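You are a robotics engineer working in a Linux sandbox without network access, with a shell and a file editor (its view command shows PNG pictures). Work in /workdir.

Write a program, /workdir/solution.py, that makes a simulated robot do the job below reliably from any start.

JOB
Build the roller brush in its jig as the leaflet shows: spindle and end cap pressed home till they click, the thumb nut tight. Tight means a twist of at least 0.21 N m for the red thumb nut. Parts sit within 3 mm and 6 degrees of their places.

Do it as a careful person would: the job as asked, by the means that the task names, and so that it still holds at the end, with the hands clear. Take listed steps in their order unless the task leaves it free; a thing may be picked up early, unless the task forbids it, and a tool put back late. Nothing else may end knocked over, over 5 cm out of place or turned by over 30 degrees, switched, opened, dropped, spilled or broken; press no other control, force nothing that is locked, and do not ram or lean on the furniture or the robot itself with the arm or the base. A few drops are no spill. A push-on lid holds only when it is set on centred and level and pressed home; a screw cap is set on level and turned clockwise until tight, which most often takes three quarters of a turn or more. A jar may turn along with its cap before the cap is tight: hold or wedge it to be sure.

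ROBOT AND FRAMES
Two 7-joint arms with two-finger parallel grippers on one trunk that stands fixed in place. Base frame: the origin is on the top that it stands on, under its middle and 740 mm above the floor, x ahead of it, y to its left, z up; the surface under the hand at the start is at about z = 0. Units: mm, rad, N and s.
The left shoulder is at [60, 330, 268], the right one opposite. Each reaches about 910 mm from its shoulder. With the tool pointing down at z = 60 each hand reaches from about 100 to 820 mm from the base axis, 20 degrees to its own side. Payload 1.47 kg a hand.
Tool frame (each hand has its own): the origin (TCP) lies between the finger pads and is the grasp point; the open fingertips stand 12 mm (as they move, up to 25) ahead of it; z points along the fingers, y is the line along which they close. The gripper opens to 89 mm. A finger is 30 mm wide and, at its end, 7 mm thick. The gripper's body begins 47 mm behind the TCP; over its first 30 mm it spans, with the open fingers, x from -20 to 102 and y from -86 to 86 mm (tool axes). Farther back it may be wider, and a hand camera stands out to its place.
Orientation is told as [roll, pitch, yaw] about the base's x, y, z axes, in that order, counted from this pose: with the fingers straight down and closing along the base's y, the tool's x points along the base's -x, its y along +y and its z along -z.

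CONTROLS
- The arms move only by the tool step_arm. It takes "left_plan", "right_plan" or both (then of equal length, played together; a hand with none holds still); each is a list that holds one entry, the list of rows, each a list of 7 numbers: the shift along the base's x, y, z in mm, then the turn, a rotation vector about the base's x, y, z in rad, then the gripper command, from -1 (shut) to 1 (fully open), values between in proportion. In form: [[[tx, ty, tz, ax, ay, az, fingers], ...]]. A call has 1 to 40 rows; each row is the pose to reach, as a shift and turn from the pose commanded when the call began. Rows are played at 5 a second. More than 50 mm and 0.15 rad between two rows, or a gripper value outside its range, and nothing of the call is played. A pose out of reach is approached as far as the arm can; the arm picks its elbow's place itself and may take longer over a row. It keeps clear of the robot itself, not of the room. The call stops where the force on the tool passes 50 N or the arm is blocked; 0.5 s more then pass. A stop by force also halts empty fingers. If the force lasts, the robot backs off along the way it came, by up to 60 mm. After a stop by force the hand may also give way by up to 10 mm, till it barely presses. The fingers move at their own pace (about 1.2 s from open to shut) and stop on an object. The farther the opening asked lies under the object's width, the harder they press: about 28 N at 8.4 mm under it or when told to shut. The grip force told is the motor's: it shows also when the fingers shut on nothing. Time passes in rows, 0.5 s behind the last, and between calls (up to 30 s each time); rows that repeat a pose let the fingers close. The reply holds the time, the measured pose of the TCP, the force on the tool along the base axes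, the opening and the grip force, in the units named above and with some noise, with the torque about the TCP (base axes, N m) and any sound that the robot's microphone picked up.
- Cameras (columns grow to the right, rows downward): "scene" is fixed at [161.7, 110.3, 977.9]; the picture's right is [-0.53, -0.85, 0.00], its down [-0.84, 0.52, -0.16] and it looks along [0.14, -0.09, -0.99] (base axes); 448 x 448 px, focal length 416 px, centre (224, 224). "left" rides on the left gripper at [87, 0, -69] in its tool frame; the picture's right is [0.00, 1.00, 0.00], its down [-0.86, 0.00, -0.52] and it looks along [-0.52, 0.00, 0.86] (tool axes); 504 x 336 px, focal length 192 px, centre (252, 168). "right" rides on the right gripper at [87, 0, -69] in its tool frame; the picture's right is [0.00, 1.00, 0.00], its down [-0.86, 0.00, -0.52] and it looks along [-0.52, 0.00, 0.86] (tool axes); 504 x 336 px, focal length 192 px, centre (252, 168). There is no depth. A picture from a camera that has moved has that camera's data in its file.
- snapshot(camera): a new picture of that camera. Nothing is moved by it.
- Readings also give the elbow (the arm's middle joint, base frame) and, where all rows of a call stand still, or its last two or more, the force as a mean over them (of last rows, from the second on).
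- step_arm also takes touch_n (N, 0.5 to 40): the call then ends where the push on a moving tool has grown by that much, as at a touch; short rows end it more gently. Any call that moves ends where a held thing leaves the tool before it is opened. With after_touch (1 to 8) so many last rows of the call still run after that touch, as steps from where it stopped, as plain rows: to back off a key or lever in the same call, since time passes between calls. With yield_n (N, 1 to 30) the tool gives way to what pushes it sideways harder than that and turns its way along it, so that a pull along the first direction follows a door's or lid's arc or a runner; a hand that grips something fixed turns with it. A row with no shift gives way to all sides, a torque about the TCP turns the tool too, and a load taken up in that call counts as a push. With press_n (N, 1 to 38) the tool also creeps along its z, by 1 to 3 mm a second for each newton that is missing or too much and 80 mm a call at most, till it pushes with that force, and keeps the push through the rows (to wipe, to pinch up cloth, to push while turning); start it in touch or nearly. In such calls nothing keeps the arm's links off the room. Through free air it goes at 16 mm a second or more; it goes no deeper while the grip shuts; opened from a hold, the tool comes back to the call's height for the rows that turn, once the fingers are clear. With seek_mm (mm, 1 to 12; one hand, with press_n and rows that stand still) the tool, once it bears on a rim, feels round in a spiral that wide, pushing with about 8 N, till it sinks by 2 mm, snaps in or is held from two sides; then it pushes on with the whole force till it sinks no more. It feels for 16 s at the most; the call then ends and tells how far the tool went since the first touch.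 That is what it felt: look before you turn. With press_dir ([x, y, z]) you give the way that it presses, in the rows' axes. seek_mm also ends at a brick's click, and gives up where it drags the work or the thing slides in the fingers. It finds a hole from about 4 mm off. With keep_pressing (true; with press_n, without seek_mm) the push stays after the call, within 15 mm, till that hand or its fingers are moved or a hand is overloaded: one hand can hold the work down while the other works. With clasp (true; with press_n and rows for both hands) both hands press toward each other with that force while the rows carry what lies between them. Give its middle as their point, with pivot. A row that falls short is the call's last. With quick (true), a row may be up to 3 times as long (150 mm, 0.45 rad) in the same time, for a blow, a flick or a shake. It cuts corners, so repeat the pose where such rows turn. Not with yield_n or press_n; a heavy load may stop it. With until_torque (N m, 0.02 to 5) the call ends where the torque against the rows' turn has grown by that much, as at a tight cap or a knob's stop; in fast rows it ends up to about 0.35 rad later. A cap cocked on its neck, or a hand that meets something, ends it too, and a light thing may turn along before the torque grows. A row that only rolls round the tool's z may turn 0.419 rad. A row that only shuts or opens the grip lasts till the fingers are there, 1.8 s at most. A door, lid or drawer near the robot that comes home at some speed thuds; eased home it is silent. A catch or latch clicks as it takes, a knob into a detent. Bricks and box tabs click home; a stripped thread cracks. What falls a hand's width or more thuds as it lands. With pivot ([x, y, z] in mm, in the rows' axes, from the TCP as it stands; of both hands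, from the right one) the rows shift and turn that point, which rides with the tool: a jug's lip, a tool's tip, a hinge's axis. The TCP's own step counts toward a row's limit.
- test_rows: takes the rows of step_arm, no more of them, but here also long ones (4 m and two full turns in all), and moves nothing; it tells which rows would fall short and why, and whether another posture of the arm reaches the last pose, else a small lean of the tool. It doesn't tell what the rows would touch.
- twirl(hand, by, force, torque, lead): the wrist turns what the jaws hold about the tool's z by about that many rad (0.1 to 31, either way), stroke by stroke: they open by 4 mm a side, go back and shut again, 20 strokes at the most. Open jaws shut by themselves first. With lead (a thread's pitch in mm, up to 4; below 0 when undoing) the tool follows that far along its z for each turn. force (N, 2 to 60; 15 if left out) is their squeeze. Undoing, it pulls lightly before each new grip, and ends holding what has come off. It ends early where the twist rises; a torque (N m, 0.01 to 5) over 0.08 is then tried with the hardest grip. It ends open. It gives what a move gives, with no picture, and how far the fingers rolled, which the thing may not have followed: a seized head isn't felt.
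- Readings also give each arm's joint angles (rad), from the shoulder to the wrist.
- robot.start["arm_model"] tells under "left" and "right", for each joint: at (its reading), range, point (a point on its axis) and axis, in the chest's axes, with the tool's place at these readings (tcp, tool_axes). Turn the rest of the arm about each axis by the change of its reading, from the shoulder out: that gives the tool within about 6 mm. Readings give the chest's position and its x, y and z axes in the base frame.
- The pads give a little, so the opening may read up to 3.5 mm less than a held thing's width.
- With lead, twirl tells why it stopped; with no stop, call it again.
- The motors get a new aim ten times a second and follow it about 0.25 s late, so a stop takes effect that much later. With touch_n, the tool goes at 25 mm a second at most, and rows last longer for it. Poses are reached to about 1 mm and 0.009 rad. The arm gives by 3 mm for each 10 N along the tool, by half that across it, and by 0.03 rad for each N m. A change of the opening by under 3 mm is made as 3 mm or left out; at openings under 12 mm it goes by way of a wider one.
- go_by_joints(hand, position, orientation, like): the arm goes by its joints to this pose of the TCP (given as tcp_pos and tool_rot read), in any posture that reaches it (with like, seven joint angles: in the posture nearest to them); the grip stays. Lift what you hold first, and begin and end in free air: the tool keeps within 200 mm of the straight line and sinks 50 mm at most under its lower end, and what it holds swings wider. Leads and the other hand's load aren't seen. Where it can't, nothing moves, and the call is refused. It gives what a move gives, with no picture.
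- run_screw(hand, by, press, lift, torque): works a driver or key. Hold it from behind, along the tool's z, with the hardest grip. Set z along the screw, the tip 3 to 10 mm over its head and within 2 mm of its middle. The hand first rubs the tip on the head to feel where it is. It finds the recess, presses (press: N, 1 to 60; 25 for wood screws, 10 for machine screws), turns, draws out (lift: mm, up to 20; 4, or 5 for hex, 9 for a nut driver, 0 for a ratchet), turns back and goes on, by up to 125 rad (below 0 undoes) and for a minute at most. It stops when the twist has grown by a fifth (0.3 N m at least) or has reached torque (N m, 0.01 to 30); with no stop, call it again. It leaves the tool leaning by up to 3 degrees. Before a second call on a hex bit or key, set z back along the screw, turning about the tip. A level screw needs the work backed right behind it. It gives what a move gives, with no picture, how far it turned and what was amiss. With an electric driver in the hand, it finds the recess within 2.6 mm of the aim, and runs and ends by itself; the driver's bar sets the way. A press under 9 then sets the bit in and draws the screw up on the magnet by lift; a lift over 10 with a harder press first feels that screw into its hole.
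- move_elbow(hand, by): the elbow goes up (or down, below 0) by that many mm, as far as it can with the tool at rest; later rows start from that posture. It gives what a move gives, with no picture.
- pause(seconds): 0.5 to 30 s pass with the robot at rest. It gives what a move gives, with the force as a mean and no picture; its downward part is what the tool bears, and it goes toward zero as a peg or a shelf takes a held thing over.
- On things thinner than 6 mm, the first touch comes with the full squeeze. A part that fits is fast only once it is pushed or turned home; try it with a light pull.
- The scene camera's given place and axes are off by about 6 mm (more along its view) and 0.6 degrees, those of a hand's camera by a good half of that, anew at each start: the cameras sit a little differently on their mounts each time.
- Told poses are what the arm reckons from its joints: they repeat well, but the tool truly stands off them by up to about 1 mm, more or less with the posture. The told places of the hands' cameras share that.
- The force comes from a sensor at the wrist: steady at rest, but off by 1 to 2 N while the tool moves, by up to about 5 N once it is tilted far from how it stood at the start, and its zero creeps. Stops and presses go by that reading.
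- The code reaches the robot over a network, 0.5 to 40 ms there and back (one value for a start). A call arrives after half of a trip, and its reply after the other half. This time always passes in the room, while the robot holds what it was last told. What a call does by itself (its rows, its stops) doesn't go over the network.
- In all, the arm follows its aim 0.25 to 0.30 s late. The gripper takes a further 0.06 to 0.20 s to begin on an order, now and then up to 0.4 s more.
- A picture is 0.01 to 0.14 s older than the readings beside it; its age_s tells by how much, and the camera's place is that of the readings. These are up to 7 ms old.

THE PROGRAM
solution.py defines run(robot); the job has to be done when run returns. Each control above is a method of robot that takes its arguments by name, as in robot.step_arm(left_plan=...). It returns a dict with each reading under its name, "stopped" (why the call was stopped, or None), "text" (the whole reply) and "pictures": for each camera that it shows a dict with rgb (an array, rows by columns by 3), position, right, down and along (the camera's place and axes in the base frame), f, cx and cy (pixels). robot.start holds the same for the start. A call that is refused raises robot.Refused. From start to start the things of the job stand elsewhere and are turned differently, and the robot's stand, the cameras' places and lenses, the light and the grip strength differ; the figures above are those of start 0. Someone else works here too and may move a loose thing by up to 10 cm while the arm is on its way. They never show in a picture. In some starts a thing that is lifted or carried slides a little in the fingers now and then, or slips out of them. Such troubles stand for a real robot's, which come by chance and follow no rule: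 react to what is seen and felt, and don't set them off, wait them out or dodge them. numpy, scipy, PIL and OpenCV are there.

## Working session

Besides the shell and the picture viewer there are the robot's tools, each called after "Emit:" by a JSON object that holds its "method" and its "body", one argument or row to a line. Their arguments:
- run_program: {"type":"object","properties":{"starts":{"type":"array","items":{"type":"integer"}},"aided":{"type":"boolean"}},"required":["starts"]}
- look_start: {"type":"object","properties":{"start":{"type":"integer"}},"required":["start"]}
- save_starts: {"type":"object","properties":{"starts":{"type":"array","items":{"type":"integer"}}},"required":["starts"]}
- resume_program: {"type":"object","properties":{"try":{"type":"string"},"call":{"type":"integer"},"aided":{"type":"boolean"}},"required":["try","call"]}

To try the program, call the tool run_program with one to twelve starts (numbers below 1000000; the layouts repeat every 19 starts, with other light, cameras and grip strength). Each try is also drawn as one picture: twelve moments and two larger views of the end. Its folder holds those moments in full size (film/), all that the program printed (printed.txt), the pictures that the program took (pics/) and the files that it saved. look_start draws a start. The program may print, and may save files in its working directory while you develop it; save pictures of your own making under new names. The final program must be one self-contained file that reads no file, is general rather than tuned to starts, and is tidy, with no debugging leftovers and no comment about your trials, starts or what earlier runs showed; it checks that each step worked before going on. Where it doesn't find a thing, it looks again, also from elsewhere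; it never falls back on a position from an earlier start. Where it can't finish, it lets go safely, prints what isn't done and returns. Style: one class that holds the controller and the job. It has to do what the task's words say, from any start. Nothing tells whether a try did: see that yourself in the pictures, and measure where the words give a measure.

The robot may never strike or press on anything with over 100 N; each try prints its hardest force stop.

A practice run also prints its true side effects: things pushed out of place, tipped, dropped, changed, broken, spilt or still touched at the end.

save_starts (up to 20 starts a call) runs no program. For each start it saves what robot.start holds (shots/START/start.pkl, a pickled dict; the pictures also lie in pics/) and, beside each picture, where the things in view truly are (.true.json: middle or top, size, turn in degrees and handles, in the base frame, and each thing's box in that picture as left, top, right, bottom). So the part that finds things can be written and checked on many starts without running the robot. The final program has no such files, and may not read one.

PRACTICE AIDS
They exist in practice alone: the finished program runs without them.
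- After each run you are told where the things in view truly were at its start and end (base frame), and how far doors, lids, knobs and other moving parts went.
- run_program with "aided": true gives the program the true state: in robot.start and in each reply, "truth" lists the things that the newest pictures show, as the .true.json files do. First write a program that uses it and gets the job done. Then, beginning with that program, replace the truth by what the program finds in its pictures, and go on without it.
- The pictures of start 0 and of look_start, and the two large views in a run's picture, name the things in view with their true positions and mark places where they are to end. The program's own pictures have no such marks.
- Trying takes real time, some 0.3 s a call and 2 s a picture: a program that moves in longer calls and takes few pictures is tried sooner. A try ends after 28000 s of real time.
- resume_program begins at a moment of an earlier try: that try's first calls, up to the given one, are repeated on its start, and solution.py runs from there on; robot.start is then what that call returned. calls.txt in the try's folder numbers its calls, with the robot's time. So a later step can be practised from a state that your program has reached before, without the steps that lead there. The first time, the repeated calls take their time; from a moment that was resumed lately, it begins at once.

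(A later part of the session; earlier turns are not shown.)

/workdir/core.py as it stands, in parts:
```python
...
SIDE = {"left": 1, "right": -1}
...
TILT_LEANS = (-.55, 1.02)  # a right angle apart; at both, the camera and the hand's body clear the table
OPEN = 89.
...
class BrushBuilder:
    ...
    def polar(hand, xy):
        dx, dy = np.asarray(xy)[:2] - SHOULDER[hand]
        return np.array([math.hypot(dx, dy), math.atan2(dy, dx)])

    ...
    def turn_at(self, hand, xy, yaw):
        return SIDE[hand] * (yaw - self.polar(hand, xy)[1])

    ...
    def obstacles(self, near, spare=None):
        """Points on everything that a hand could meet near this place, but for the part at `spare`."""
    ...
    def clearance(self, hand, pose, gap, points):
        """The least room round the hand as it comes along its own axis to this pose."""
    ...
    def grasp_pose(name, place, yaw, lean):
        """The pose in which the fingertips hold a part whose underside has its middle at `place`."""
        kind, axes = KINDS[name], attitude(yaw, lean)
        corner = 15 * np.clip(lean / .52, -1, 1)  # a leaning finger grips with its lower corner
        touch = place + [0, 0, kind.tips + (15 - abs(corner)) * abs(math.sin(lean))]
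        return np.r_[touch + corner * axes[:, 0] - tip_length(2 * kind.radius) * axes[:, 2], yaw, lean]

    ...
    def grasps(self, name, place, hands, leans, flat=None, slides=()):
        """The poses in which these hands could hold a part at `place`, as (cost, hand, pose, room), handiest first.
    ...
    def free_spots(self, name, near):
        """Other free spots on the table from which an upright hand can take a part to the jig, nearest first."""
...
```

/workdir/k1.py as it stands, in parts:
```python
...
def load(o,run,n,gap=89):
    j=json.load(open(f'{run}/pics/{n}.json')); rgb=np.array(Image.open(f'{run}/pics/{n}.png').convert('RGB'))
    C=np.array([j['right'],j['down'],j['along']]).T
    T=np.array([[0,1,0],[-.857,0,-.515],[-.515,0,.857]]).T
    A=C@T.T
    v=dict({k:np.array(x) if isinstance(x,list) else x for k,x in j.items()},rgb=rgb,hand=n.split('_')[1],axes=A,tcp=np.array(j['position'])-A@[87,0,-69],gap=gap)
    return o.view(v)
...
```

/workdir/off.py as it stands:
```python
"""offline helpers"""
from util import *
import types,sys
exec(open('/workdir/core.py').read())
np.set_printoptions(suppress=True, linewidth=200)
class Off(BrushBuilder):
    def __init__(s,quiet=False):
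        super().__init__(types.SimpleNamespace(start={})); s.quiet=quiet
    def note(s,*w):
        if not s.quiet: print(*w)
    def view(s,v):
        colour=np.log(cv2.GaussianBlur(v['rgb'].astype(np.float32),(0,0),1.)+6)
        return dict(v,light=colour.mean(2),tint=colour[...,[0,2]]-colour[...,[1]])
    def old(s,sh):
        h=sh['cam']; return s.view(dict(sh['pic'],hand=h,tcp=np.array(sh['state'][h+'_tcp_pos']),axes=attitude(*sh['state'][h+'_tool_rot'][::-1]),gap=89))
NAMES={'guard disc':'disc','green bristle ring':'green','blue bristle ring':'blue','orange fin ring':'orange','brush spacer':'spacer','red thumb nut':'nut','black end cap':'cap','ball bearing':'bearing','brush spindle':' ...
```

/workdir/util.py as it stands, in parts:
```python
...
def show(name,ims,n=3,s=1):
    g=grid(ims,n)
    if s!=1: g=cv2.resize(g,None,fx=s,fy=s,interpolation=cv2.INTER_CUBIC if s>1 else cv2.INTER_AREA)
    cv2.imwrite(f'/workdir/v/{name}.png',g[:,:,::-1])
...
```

Emit:
{"method": "resume_program", "body": {
  "try": "058_start202",
  "call": 302,
  "aided": true
}}

```text
start 202: the program crashed; ended at 551 s after 43 calls; force stops 0; side effects: rb nut is still touched; picture: runs/064_start202/film.png
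truly, at the start (base frame, mm): guard disc middle [520.0, 240.0, 4.0], turned -173.0 degrees; green bristle ring middle [442.0, 132.0, 10.0], turned -48.0 degrees; brush spacer middle [288.0, -205.0, 5.0], turned -36.0 degrees; blue bristle ring middle [296.0, 56.0, 10.0], turned 4.0 degrees; brush spacer middle [146.0, -268.0, 5.0], turned -175.0 degrees; orange fin ring middle [246.0, 195.0, 10.0], turned 170.0 degrees; brush spacer middle [163.0, -17.0, 5.0], turned -148.0 degrees; blue bristle ring middle [251.0, -38.0, 10.0], turned 105.0 degrees; brush spacer middle [347.0, -232.0, 5.0], turned -65.0 degrees; green bristle ring middle [479.0, -65.0, 10.0], turned -1.0 degrees; guard disc middle [470.0, 33.0, 4.0], turned 59.0 degrees; ball bearing middle [470.0, -155.0, 40.0], turned -90.0 degrees; brush spindle middle [470.0, -215.0, 112.0], turned -90.0 degrees; red thumb nut middle [195.0, -194.0, 6.0], turned 26.0 degrees; black end cap middle [187.0, 52.0, 10.0], turned 99.0 degrees; dip tube middle [408.0, -350.0, 71.0], turned -90.0 degrees
truly, at the end (base frame, mm): guard disc middle [360.0, 11.0, 186.0], turned -179.0 degrees; green bristle ring middle [360.0, 10.0, 172.0], turned -30.0 degrees; brush spacer middle [360.0, 10.0, 98.0], turned -29.0 degrees; blue bristle ring middle [360.0, 11.0, 83.0], turned 29.0 degrees; brush spacer middle [360.0, 10.0, 157.0], turned -141.0 degrees; orange fin ring middle [360.0, 10.0, 113.0], turned 149.0 degrees; brush spacer middle [360.0, 10.0, 68.0], turned 145.0 degrees; blue bristle ring middle [360.0, 10.0, 142.0], turned 89.0 degrees; brush spacer middle [360.0, 10.0, 127.0], turned -63.0 degrees; green bristle ring middle [360.0, 10.0, 53.0], turned -30.0 degrees; guard disc middle [360.0, 10.0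, 39.0], turned 64.0 degrees; ball bearing middle [470.0, -155.0, 40.0], turned -90.0 degrees; brush spindle middle [360.0, 10.0, 114.0], turned -91.0 degrees; red thumb nut middle [211.0, -160.0, 6.0], turned 29.0 degrees; black end cap middle [187.0, 52.0, 10.0], turned 99.0 degrees; funnel block middle [255.0, -405.0, 16.0], turned -90.0 degrees
Traceback (most recent call last):
  File "solution.py", line 1354, in run
    h=b.fetch(name); b.turn_over(h); b.tell('over',name); b.survey()
                     ~~~~~~~~~~~^^^
  File "solution.py", line 941, in turn_over
    spot, pose = self.plan_turn_over(hand)
                 ~~~~~~~~~~~~~~~~~~~^^^^^^
  File "solution.py", line 914, in plan_turn_over
    raise Setback(f"there is no room to turn the {name} over")
<run_path>.Setback: there is no room to turn the nut over
```

```bash
cd /workdir && grep -v -E " (aim|fit|spots) " runs/064_start202/log.txt | cut -c1-220 | tail -40; cat > q5.py <<'E'
from off import *
b=Off(); b.__dict__.update(pickle.load(open('runs/064_start202/state.pkl','rb'))); b.quiet=True
print(b.socket, len(b.clutter), b.loose)
n=0
for spot in b.free_spots('nut',np.array([211,-160.])):
    pts=b.obstacles(spot); best=[]
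    for *_,l,_ in b.grasps('nut',spot,['right'],TILT_LEANS[1:]):
        r=[b.clearance('right',b.grasp_pose('nut',spot,l[3],lean),OPEN,pts) for lean in (0,*TILT_LEANS)]
        best.append((round(min(r)),round(b.turn_at('right',spot,l[3]),1),np.round(r)))
    best.sort(key=lambda x:-x[0]); n+=1
    if n%4==0: print(spot,b.polar('right',spot).round(1),best[:2])
E
python3 q5.py | head -70
```

```text
 484.7 elbow aside right 133 [ 279.2  -310.1   340.7    -0.4     0.45]
 486.1 elbow raised 31 [-37.9, -354.1, 548.0] [ 280.3  -309.8   340.3    -0.4     0.45]
 493.1 map [ 472.         -192.            4.71238898] [('nut', [192.0, -195.0]), ('cap', [188.0, 52.0])]
 493.1 plan right [ 191.71 -194.69   31.97   -0.38    0.45] turn 1.2 room 40.5 cost 4.9
 507.7 down 9 [ 0.6   0.13  0.19 -0.    0.  ]
 511.9 gripped nut 27.1 [-13.96  -0.39  28.13] [ 194.3  -193.8    31.4    -0.39    0.44]
 511.9 plan right [ 209.2  -159.73   31.97   -0.32    0.45] turn 1.2 room 49.3 cost 4.9
 511.9 aside [ 210. -160.    0.]
 524.6 down 1 [-0.58  0.29  0.26 -0.   -0.  ]
 527.9 stopped stopped in row 1 (right hand): the force on the tool changed by as much as was asked; the commanded  [ 211.1 -160.    31.4] [-1.0, 1.6, 1.9] [-0.22, -0.2, 0.08]
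 529.1 released nut [ 211.1 -160.1   31.4] []
 534.4 plan left [ 210.   -160.     27.92   -0.1     0.  ] turn 1.2 room 70.3 cost -3.5
 546.8 down 75 [ 0.2   0.    0.28 -0.    0.  ]
 551.0 gripped nut 28.1 [ 0.94 -0.11 28.4 ] [ 212.6 -160.1   28.4   -0.1   -0. ]
{'right': array([359.88915268,  10.18339621,   0.51456518]), 'left': array([360.20874789,  10.19928268,  -0.52048364])} 5573 [('cap', array([187.5,  52.5]))]
[ 250. -160.    0.] [255.    0.7] [(6, np.float64(5.4), array([73., 24.,  6.])), (-16, np.float64(4.8), array([ 59., -16.,  -2.]))]
[ 230. -120.    0.] [270.2   0.9] [(1, np.float64(5.5), array([51., 45.,  1.])), (-2, np.float64(5.7), array([59., 10., -2.]))]
[ 250. -120.    0.] [283.2   0.8] [(-6, np.float64(5.5), array([53., 44., -6.])), (-15, np.float64(5.4), array([ 38.,  38., -15.]))]
[ 270. -180.    0.] [258.1   0.6] [(-1, np.float64(5.2), array([61.,  4., -1.])), (-8, np.float64(5.0), array([46., -8., 28.]))]
[ 270. -200.    0.] [247.    0.6] [(-8, np.float64(5.0), array([46., -8., 23.])), (-11, np.float64(5.2), array([ 59.,  -1., -11.]))]
[ 170. -100.    0.] [255.    1.1] [(-9, np.float64(4.1), array([40., 22., -9.])), (-9, np.float64(5.9), array([38., -9., -8.]))]
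[ 290. -180.    0.] [274.6   0.6] [(-12, np.float64(5.0), array([ 37., -12.,   2.])), (-16, np.float64(4.7), array([ 44., -16.,  16.]))]
[ 270. -220.    0.] [237.1   0.5] [(-8, np.float64(5.0), array([35., -8., 13.])), (-18, np.float64(4.8), array([ 34., -18.,  29.]))]
[ 290. -120.    0.] [311.4   0.7] [(-11, np.float64(4.7), array([ 24., -11.,   5.])), (-15, np.float64(4.0), array([ 23., -15., -12.]))]
[ 310. -160.    0.] [302.3   0.6] [(-16, np.float64(4.8), array([ 41., -16.,   5.])), (-16, np.float64(4.5), array([ 36., -16.,   5.]))]
[210. -60.   0.] [308.9   1.1] [(-3, np.float64(5.9), array([40., 24., -3.])), (-13, np.float64(5.7), array([ 37.,  33., -13.]))]
[ 310. -140.    0.] [314.    0.6] [(-8, np.float64(4.5), array([31., -8.,  2.])), (-16, np.float64(4.7), array([ 32., -16.,  15.]))]
[ 310. -120.    0.] [326.5   0.7] [(0, np.float64(4.5), array([17.,  2., -0.])), (-16, np.float64(4.7), array([ 19., -16.,  -5.]))]
[130. -80.   0.] [259.6   1.3] [(-12, np.float64(0.3), array([-12., -12.,   4.])), (-16, np.float64(4.1), array([  5., -16., -10.]))]
[150. -60.   0.] [284.6   1.2] [(-9, np.float64(0.3), array([-8., -9., -3.])), (-22, np.float64(4.1), array([ 13., -16., -22.]))]
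[ 330. -140.    0.] [330.2   0.6] [(-13, np.float64(4.5), array([ 29., -13.,  11.])), (-16, np.float64(4.7), array([ 34., -16.,  -1.]))]
[ 330. -120.    0.] [342.1   0.7] [(-8, np.float64(4.5), array([14., -8.,  2.])), (-14, np.float64(3.8), array([ 12., -14.,  15.]))]
[ 330. -220.    0.] [291.5   0.4] [(-24, np.float64(2.2), array([ 28., -16., -24.])), (-29, np.float64(1.9), array([ 32.,  -1., -29.]))]
[210. -20.   0.] [344.4   1.1] [(-20, np.float64(5.0), array([ 33.,   7., -20.])), (-22, np.float64(5.2), array([ 27.,  21., -22.]))]
[230. -20.   0.] [353.6   1.1] [(-17, np.float64(5.0), array([ 21.,  -3., -17.])), (-22, np.float64(4.8), array([ 25., -17., -22.]))]
[ 350. -120.    0.] [358.1   0.6] [(-9, np.float64(4.3), array([12., -9., -9.])), (-15, np.float64(3.8), array([ 13., -15.,   6.]))]
[ 350. -100.    0.] [370.1   0.7] [(-16, np.float64(3.8), array([ -7., -16.,  -4.])), (-16, np.float64(4.3), array([ -2., -16., -10.]))]
[ 370. -160.    0.] [353.6   0.5] [(-20, np.float64(3.8), array([ 35., -20.,  -8.])), (-22, np.float64(2.4), array([  8.,  -9., -22.]))]
[ 350. -240.    0.] [303.6   0.3] [(-28, np.float64(2.2), array([ 15.,  11., -28.])), (-28, np.float64(2.0), array([ 10., -10., -28.]))]
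[ 370. -120.    0.] [374.4   0.6] [(-14, np.float64(4.3), array([ 22., -13., -14.])), (-19, np.float64(3.8), array([ 12., -19.,  -8.]))]
[ 370. -100.    0.] [386.    0.6] [(-18, np.float64(3.8), array([ -7., -18., -10.])), (-20, np.float64(3.6), array([ -7., -20.,  -4.]))]
[ 370. -240.    0.] [322.8   0.3] [(-22, np.float64(2.4), array([  9.,  -7., -22.])), (-29, np.float64(1.9), array([ 11., -14., -29.]))]
[230.  20.   0.] [389.1   1.1] [(6, np.float64(2.6), array([ 6., 10.,  6.])), (-21, np.float64(1.9), array([ 25.,  25., -21.]))]
[ 390. -220.    0.] [347.9   0.3] [(-23, np.float64(2.4), array([ -5.,  -4., -23.])), (-33, np.float64(2.2), array([ -8.,  -7., -33.]))]
[250.  40.   0.] [415.9   1.1] [(-7, np.float64(2.6), array([-6., -3., -7.])), (-8, np.float64(2.7), array([-8., -7., -7.]))]
[430. -80.   0.] [446.5   0.6] []
[270.  80.   0.] [460.7   1.1] []
[210. 100.   0.] [455.4   1.2] []
[270. 100.   0.] [478.5   1.1] []
[210. 120.   0.] [474.3   1.2] []
[170. 120.   0.] [463.2   1.3] []
[130. 120.   0.] [455.4   1.4] []
[190. 140.   0.] [487.6   1.3] []
[270. 140.   0.] [514.8   1.2] []
[210. 160.   0.] [512.4   1.3] []
[330. 140.   0.] [542.   1.] []
[390. 120.   0.] [558.    0.9] []
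[430. 100.   0.] [567.3   0.9] []
[410. 120.   0.] [570.1   0.9] []
[390. 140.   0.] [574.3   1. ] []
[370. 160.   0.] [579.8   1. ] []
[270. 200.   0.] [570.1   1.2] []
[290. 200.   0.] [577.8   1.2] []
[410. 160.   0.] [602.2   1. ] []
[390. 180.   0.] [607.5   1. ] []
[290. 220.   0.] [596.2   1.2] []
[330. 220.   0.] [612.7   1.1] []
[350. 220.   0.] [621.8   1.1] []
[450. 180.   0.] [642.    0.9] []
[350. 240.   0.] [639.5   1.1] []
[450. 200.   0.] [658.    0.9] []
[350. 260.   0.] [657.4   1.1] []
[310. 280.   0.] [659.2   1.2] []
[350. 280.   0.] [675.4   1.1] []
[310. 300.   0.] [677.8   1.2] []
[350. 300.   0.] [693.5   1.1] []
[310. 320.   0.] [696.4   1.2] []
[350. 320.   0.] [711.8   1.2] []
[430. 300.   0.] [730.6   1. ] []
[450. 300.   0.] [740.9   1. ] []
[430. 320.   0.] [747.9   1.1] []
[450. 320.   0.] [758.   1.] []
[430. 340.   0.] [765.4   1.1] []
[450. 340.   0.] [775.2   1. ] []
```

```bash
cd /workdir && cat > q6.py <<'E'
from off import *
import sys
ims=[]
for d in sys.argv[1:]:
    b=Off(); b.__dict__.update(pickle.load(open(d+'/state.pkl','rb'))); b.quiet=True
    b.todo=['nut','bearing','cap']; b.stack_top=191
    im=np.zeros((400,660,3),np.uint8)
    P=np.vstack([b.obstacles(np.array([300.,y,0])) for y in (-300,0,300,600)]); P=P[np.argsort(P[:,2])]
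    for x,y,z in P: cv2.circle(im,(int((780-y)/2),int((710-x)/2)),2,(min(255,int(z)),80,255-min(255,int(z))),-1)
    for spot in b.free_spots('nut',np.array([211,-160.])):
        pts=b.obstacles(spot); best=-99
        for h in SIDE:
          for *_,l,_ in b.grasps('nut',spot,[h],TILT_LEANS[1:]):
            best=max(best,min(b.clearance(h,b.grasp_pose('nut',spot,l[3],lean),OPEN,pts) for lean in (0,*TILT_LEANS)))
        cv2.circle(im,(int((780-spot[1])/2),int((710-spot[0])/2)),3,(0,255,0) if best>25 else (255,255,0) if best>8 else (90,90,90),-1)
    ims.append(im)
show('a',ims,2)
E
python3 q6.py runs/064_start202 runs/058_start204; ls runs/*/state.pkl | tail -40 | tr '\n' ' '
```

```text
runs/033_start60/state.pkl runs/033_start61/state.pkl runs/033_start62/state.pkl runs/033_start66/state.pkl runs/033_start68/state.pkl runs/033_start70/state.pkl runs/033_start71/state.pkl runs/033_start74/state.pkl runs/035_start57/state.pkl runs/035_start61/state.pkl runs/035_start63/state.pkl runs/035_start64/state.pkl runs/035_start65/state.pkl runs/035_start67/state.pkl runs/035_start69/state.pkl runs/035_start71/state.pkl runs/035_start72/state.pkl runs/035_start73/state.pkl runs/035_start75/state.pkl runs/037_start67/state.pkl runs/038_start101/state.pkl runs/038_start103/state.pkl runs/038_start106/state.pkl runs/038_start108/state.pkl runs/038_start109/state.pkl runs/038_start95/state.pkl runs/038_start96/state.pkl runs/038_start99/state.pkl runs/040_start168/state.pkl runs/041_start168/state.pkl runs/042_start168/state.pkl runs/052_start13/state.pkl runs/052_start3/state.pkl runs/052_start6/state.pkl runs/052_start7/state.pkl runs/053_start6/state.pkl runs/054_start6/state.pkl runs/058_start202/state.pkl runs/058_start204/state.pkl runs/064_start202/state.pkl 
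```

View /workdir/v/a.png

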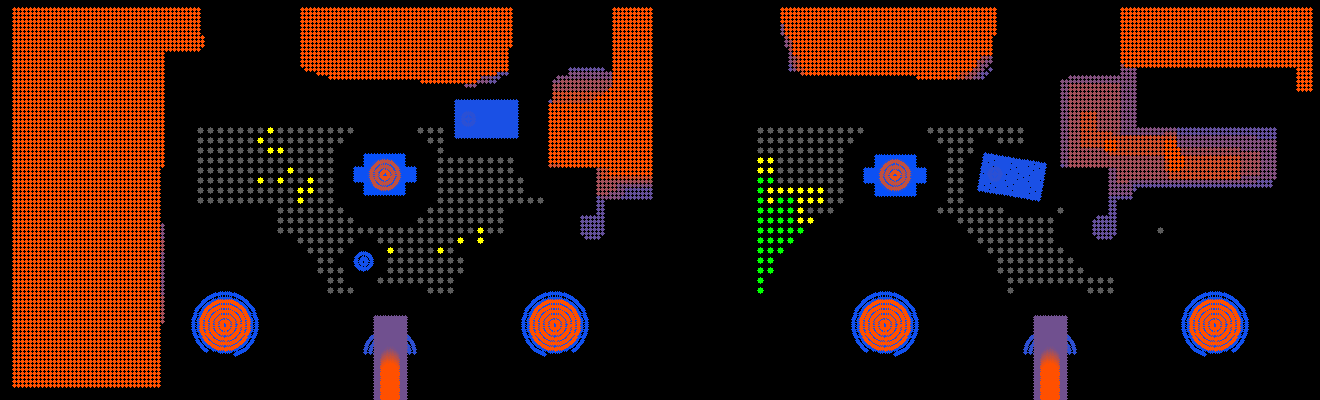

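```bash
cd /workdir && cat > q7.py <<'E'
from off import *
import glob,time
seen=set()
for f in sorted(glob.glob('runs/0[3-6]*/state.pkl'))[::-1]:
    st=int(f.split('start')[1].split('/')[0])
    if st%19 in seen: continue
    s=pickle.load(open(f,'rb'))
    if not s.get('socket') or s.get('block') is None or s['clutter'].shape[1]!=3: continue
    seen.add(st%19)
    b=Off(); b.__dict__.update(s); b.quiet=True; b.todo=['nut','bearing','cap']; b.stack_top=191; b.loose=[]; b.misses=[]
    spots=list(b.free_spots('nut',b.jig)); out={}
    for L in (.85,1.02):
      for h in b.socket:
        R=[]
        for spot in spots:
            pts=b.obstacles(spot)
            far=max([min(b.clearance(h,p+[0,0,dz,0,0],42,pts) for dz in (0,60,120)) for *_,p,r in b.grasps('nut',spot,[h],(L,)) if r>8],default=-99)
            if far>8 and max([r for *_,r in b.grasps('nut',spot,[h],(-.55,))],default=-99)>8: R.append(far)
        R=np.array(R); out[L,h]=((R>8).sum().item(),(R>20).sum().item())
    print(st%19,b.jig[:2].round(),len(spots),out,flush=True)
E
timeout 560 python3 q7.py
```

```text
12 [360.  10.] 306 {(0.85, 'right'): (137, 118), (0.85, 'left'): (198, 175), (1.02, 'right'): (119, 80), (1.02, 'left'): (175, 138)}
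14 [359. 310.] 213 {(0.85, 'left'): (164, 123), (1.02, 'left'): (126, 100)}
6 [360. 110.] 314 {(0.85, 'right'): (135, 125), (0.85, 'left'): (207, 185), (1.02, 'right'): (115, 84), (1.02, 'left'): (187, 143)}
7 [310. 110.] 261 {(0.85, 'right'): (87, 47), (0.85, 'left'): (142, 94), (1.02, 'right'): (65, 23), (1.02, 'left'): (86, 40)}
3 [360. 161.] 294 {(0.85, 'right'): (109, 94), (0.85, 'left'): (205, 175), (1.02, 'right'): (85, 52), (1.02, 'left'): (165, 116)}
```

```bash
cd /workdir && wc -l core.py && ls && cat ed.py mk.py lint.py
```

```text
1316 core.py
b2.py
base.py
cal0r.npy
cal1.py
core.py
d1.py
dev.py
e1.py
e2.py
e3.py
e30.py
e31.py
e32.py
e33.py
e34.py
e4.py
e5.py
e6.py
e7.py
e8.py
e9.py
ed.py
final.py
fingers.pkl
h1.py
h10.py
h11.py
h12.py
h13.py
h14.py
h15.py
h16.py
h17.py
h18.py
h19.py
h2.py
h20.py
h21.py
h22.py
h23.py
h24.py
h25.py
h26.py
h27.py
h28.py
h29.py
h3.py
h30.py
h31.py
h32.py
h32b.py
h33.py
h34.py
h4.py
h5.py
h6.py
h7.py
h8.py
h9.py
k1.py
k10.py
k2.py
k3.py
k4.py
k5.py
k5_0.pkl
k5_1.pkl
k6.py
k7.py
k8.py
k9.py
lg.sh
lint.py
m3.py
m4.py
m5.py
m6.py
m7.py
mk.py
mkres.py
n1.py
n2.py
off.py
old
p1.py
p2.py
p3.py
p4.py
pics
pp.py
q1.py
q2.py
q3.py
q4.py
q5.py
q6.py
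q7.py
r1.py
r2.py
r3.py
runs
shots
sights.pkl
sights0.pkl
sights1.pkl
solution.py
start0
t1.py
t2.py
t3.py
t4.py
t5.py
t6.py
t7.py
t8.py
util.py
v
x1.py
import re
def sub(old,new,f='core.py'):
    s=open(f).read(); assert s.count(old)==1,(s.count(old),old[:60]); open(f,'w').write(s.replace(old,new))
def method(name,new,f='core.py'):
    """replace a whole method (with its decorator)"""
    s=open(f).read()
    m=re.search(r'(    @staticmethod\n)?    def %s\(.*?(?=\n    (?:def |@|# -----)|\n\n\S|\Z)'%name,s,re.S); assert m,name
    open(f,'w').write(s[:m.start()]+new.strip('\n')+'\n'+s[m.end():])
"""core.py -> final.py (no notes, no tags)"""
import re,ast
s=open('/workdir/core.py').read()
s=s.replace('''    def note(self, *words):
        pass

''','')
s=re.sub(r'(?m)^ +(?:.* and )?self\.note\(.*\n','',s)
s=s.replace('def look(self, hand, tag=""):','def look(self, hand):')
s=re.sub(r'self\.look\(hand, "[a-z ]+"(?: \+ [a-z.]+)?\)','self.look(hand)',s)
s=s.rstrip('\n')+'''


def run(robot):
    BrushBuilder(robot).build()
'''
assert 'note' not in s and 'look(hand,' not in s
ast.parse(s)
open('/workdir/final.py','w').write(s)
print(len(s.split('\n')),'lines; longest',max(map(len,s.split('\n'))))
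import ast,sys,re
src=open('/workdir/final.py').read(); t=ast.parse(src)
for f in ast.walk(t):
    if isinstance(f,ast.FunctionDef):
        st={n.id for n in ast.walk(f) if isinstance(n,ast.Name) and isinstance(n.ctx,ast.Store)}|{a.arg for a in f.args.args}
        ld={n.id for n in ast.walk(f) if isinstance(n,ast.Name) and isinstance(n.ctx,ast.Load)}
        u=st-ld-{'_','self'}
        if u: print('unused in',f.name,u)
        if f.name not in('run','__init__') and len(re.findall(r'\b%s\b'%f.name,src))<2: print('never called',f.name)
for n in t.body:
    if isinstance(n,ast.Assign):
        for x in ast.walk(n.targets[0]):
            if isinstance(x,ast.Name) and len(re.findall(r'\b%s\b'%x.id,src))<2: print('unused const',x.id)
for a in set(re.findall(r'self\.(\w+)(?:,| =)',src)):
    if len(re.findall(r'self\.%s\b'%a,src))<2: print('attr',a)
print([i+1 for i,l in enumerate(src.split('\n')) if len(l)>120])
```

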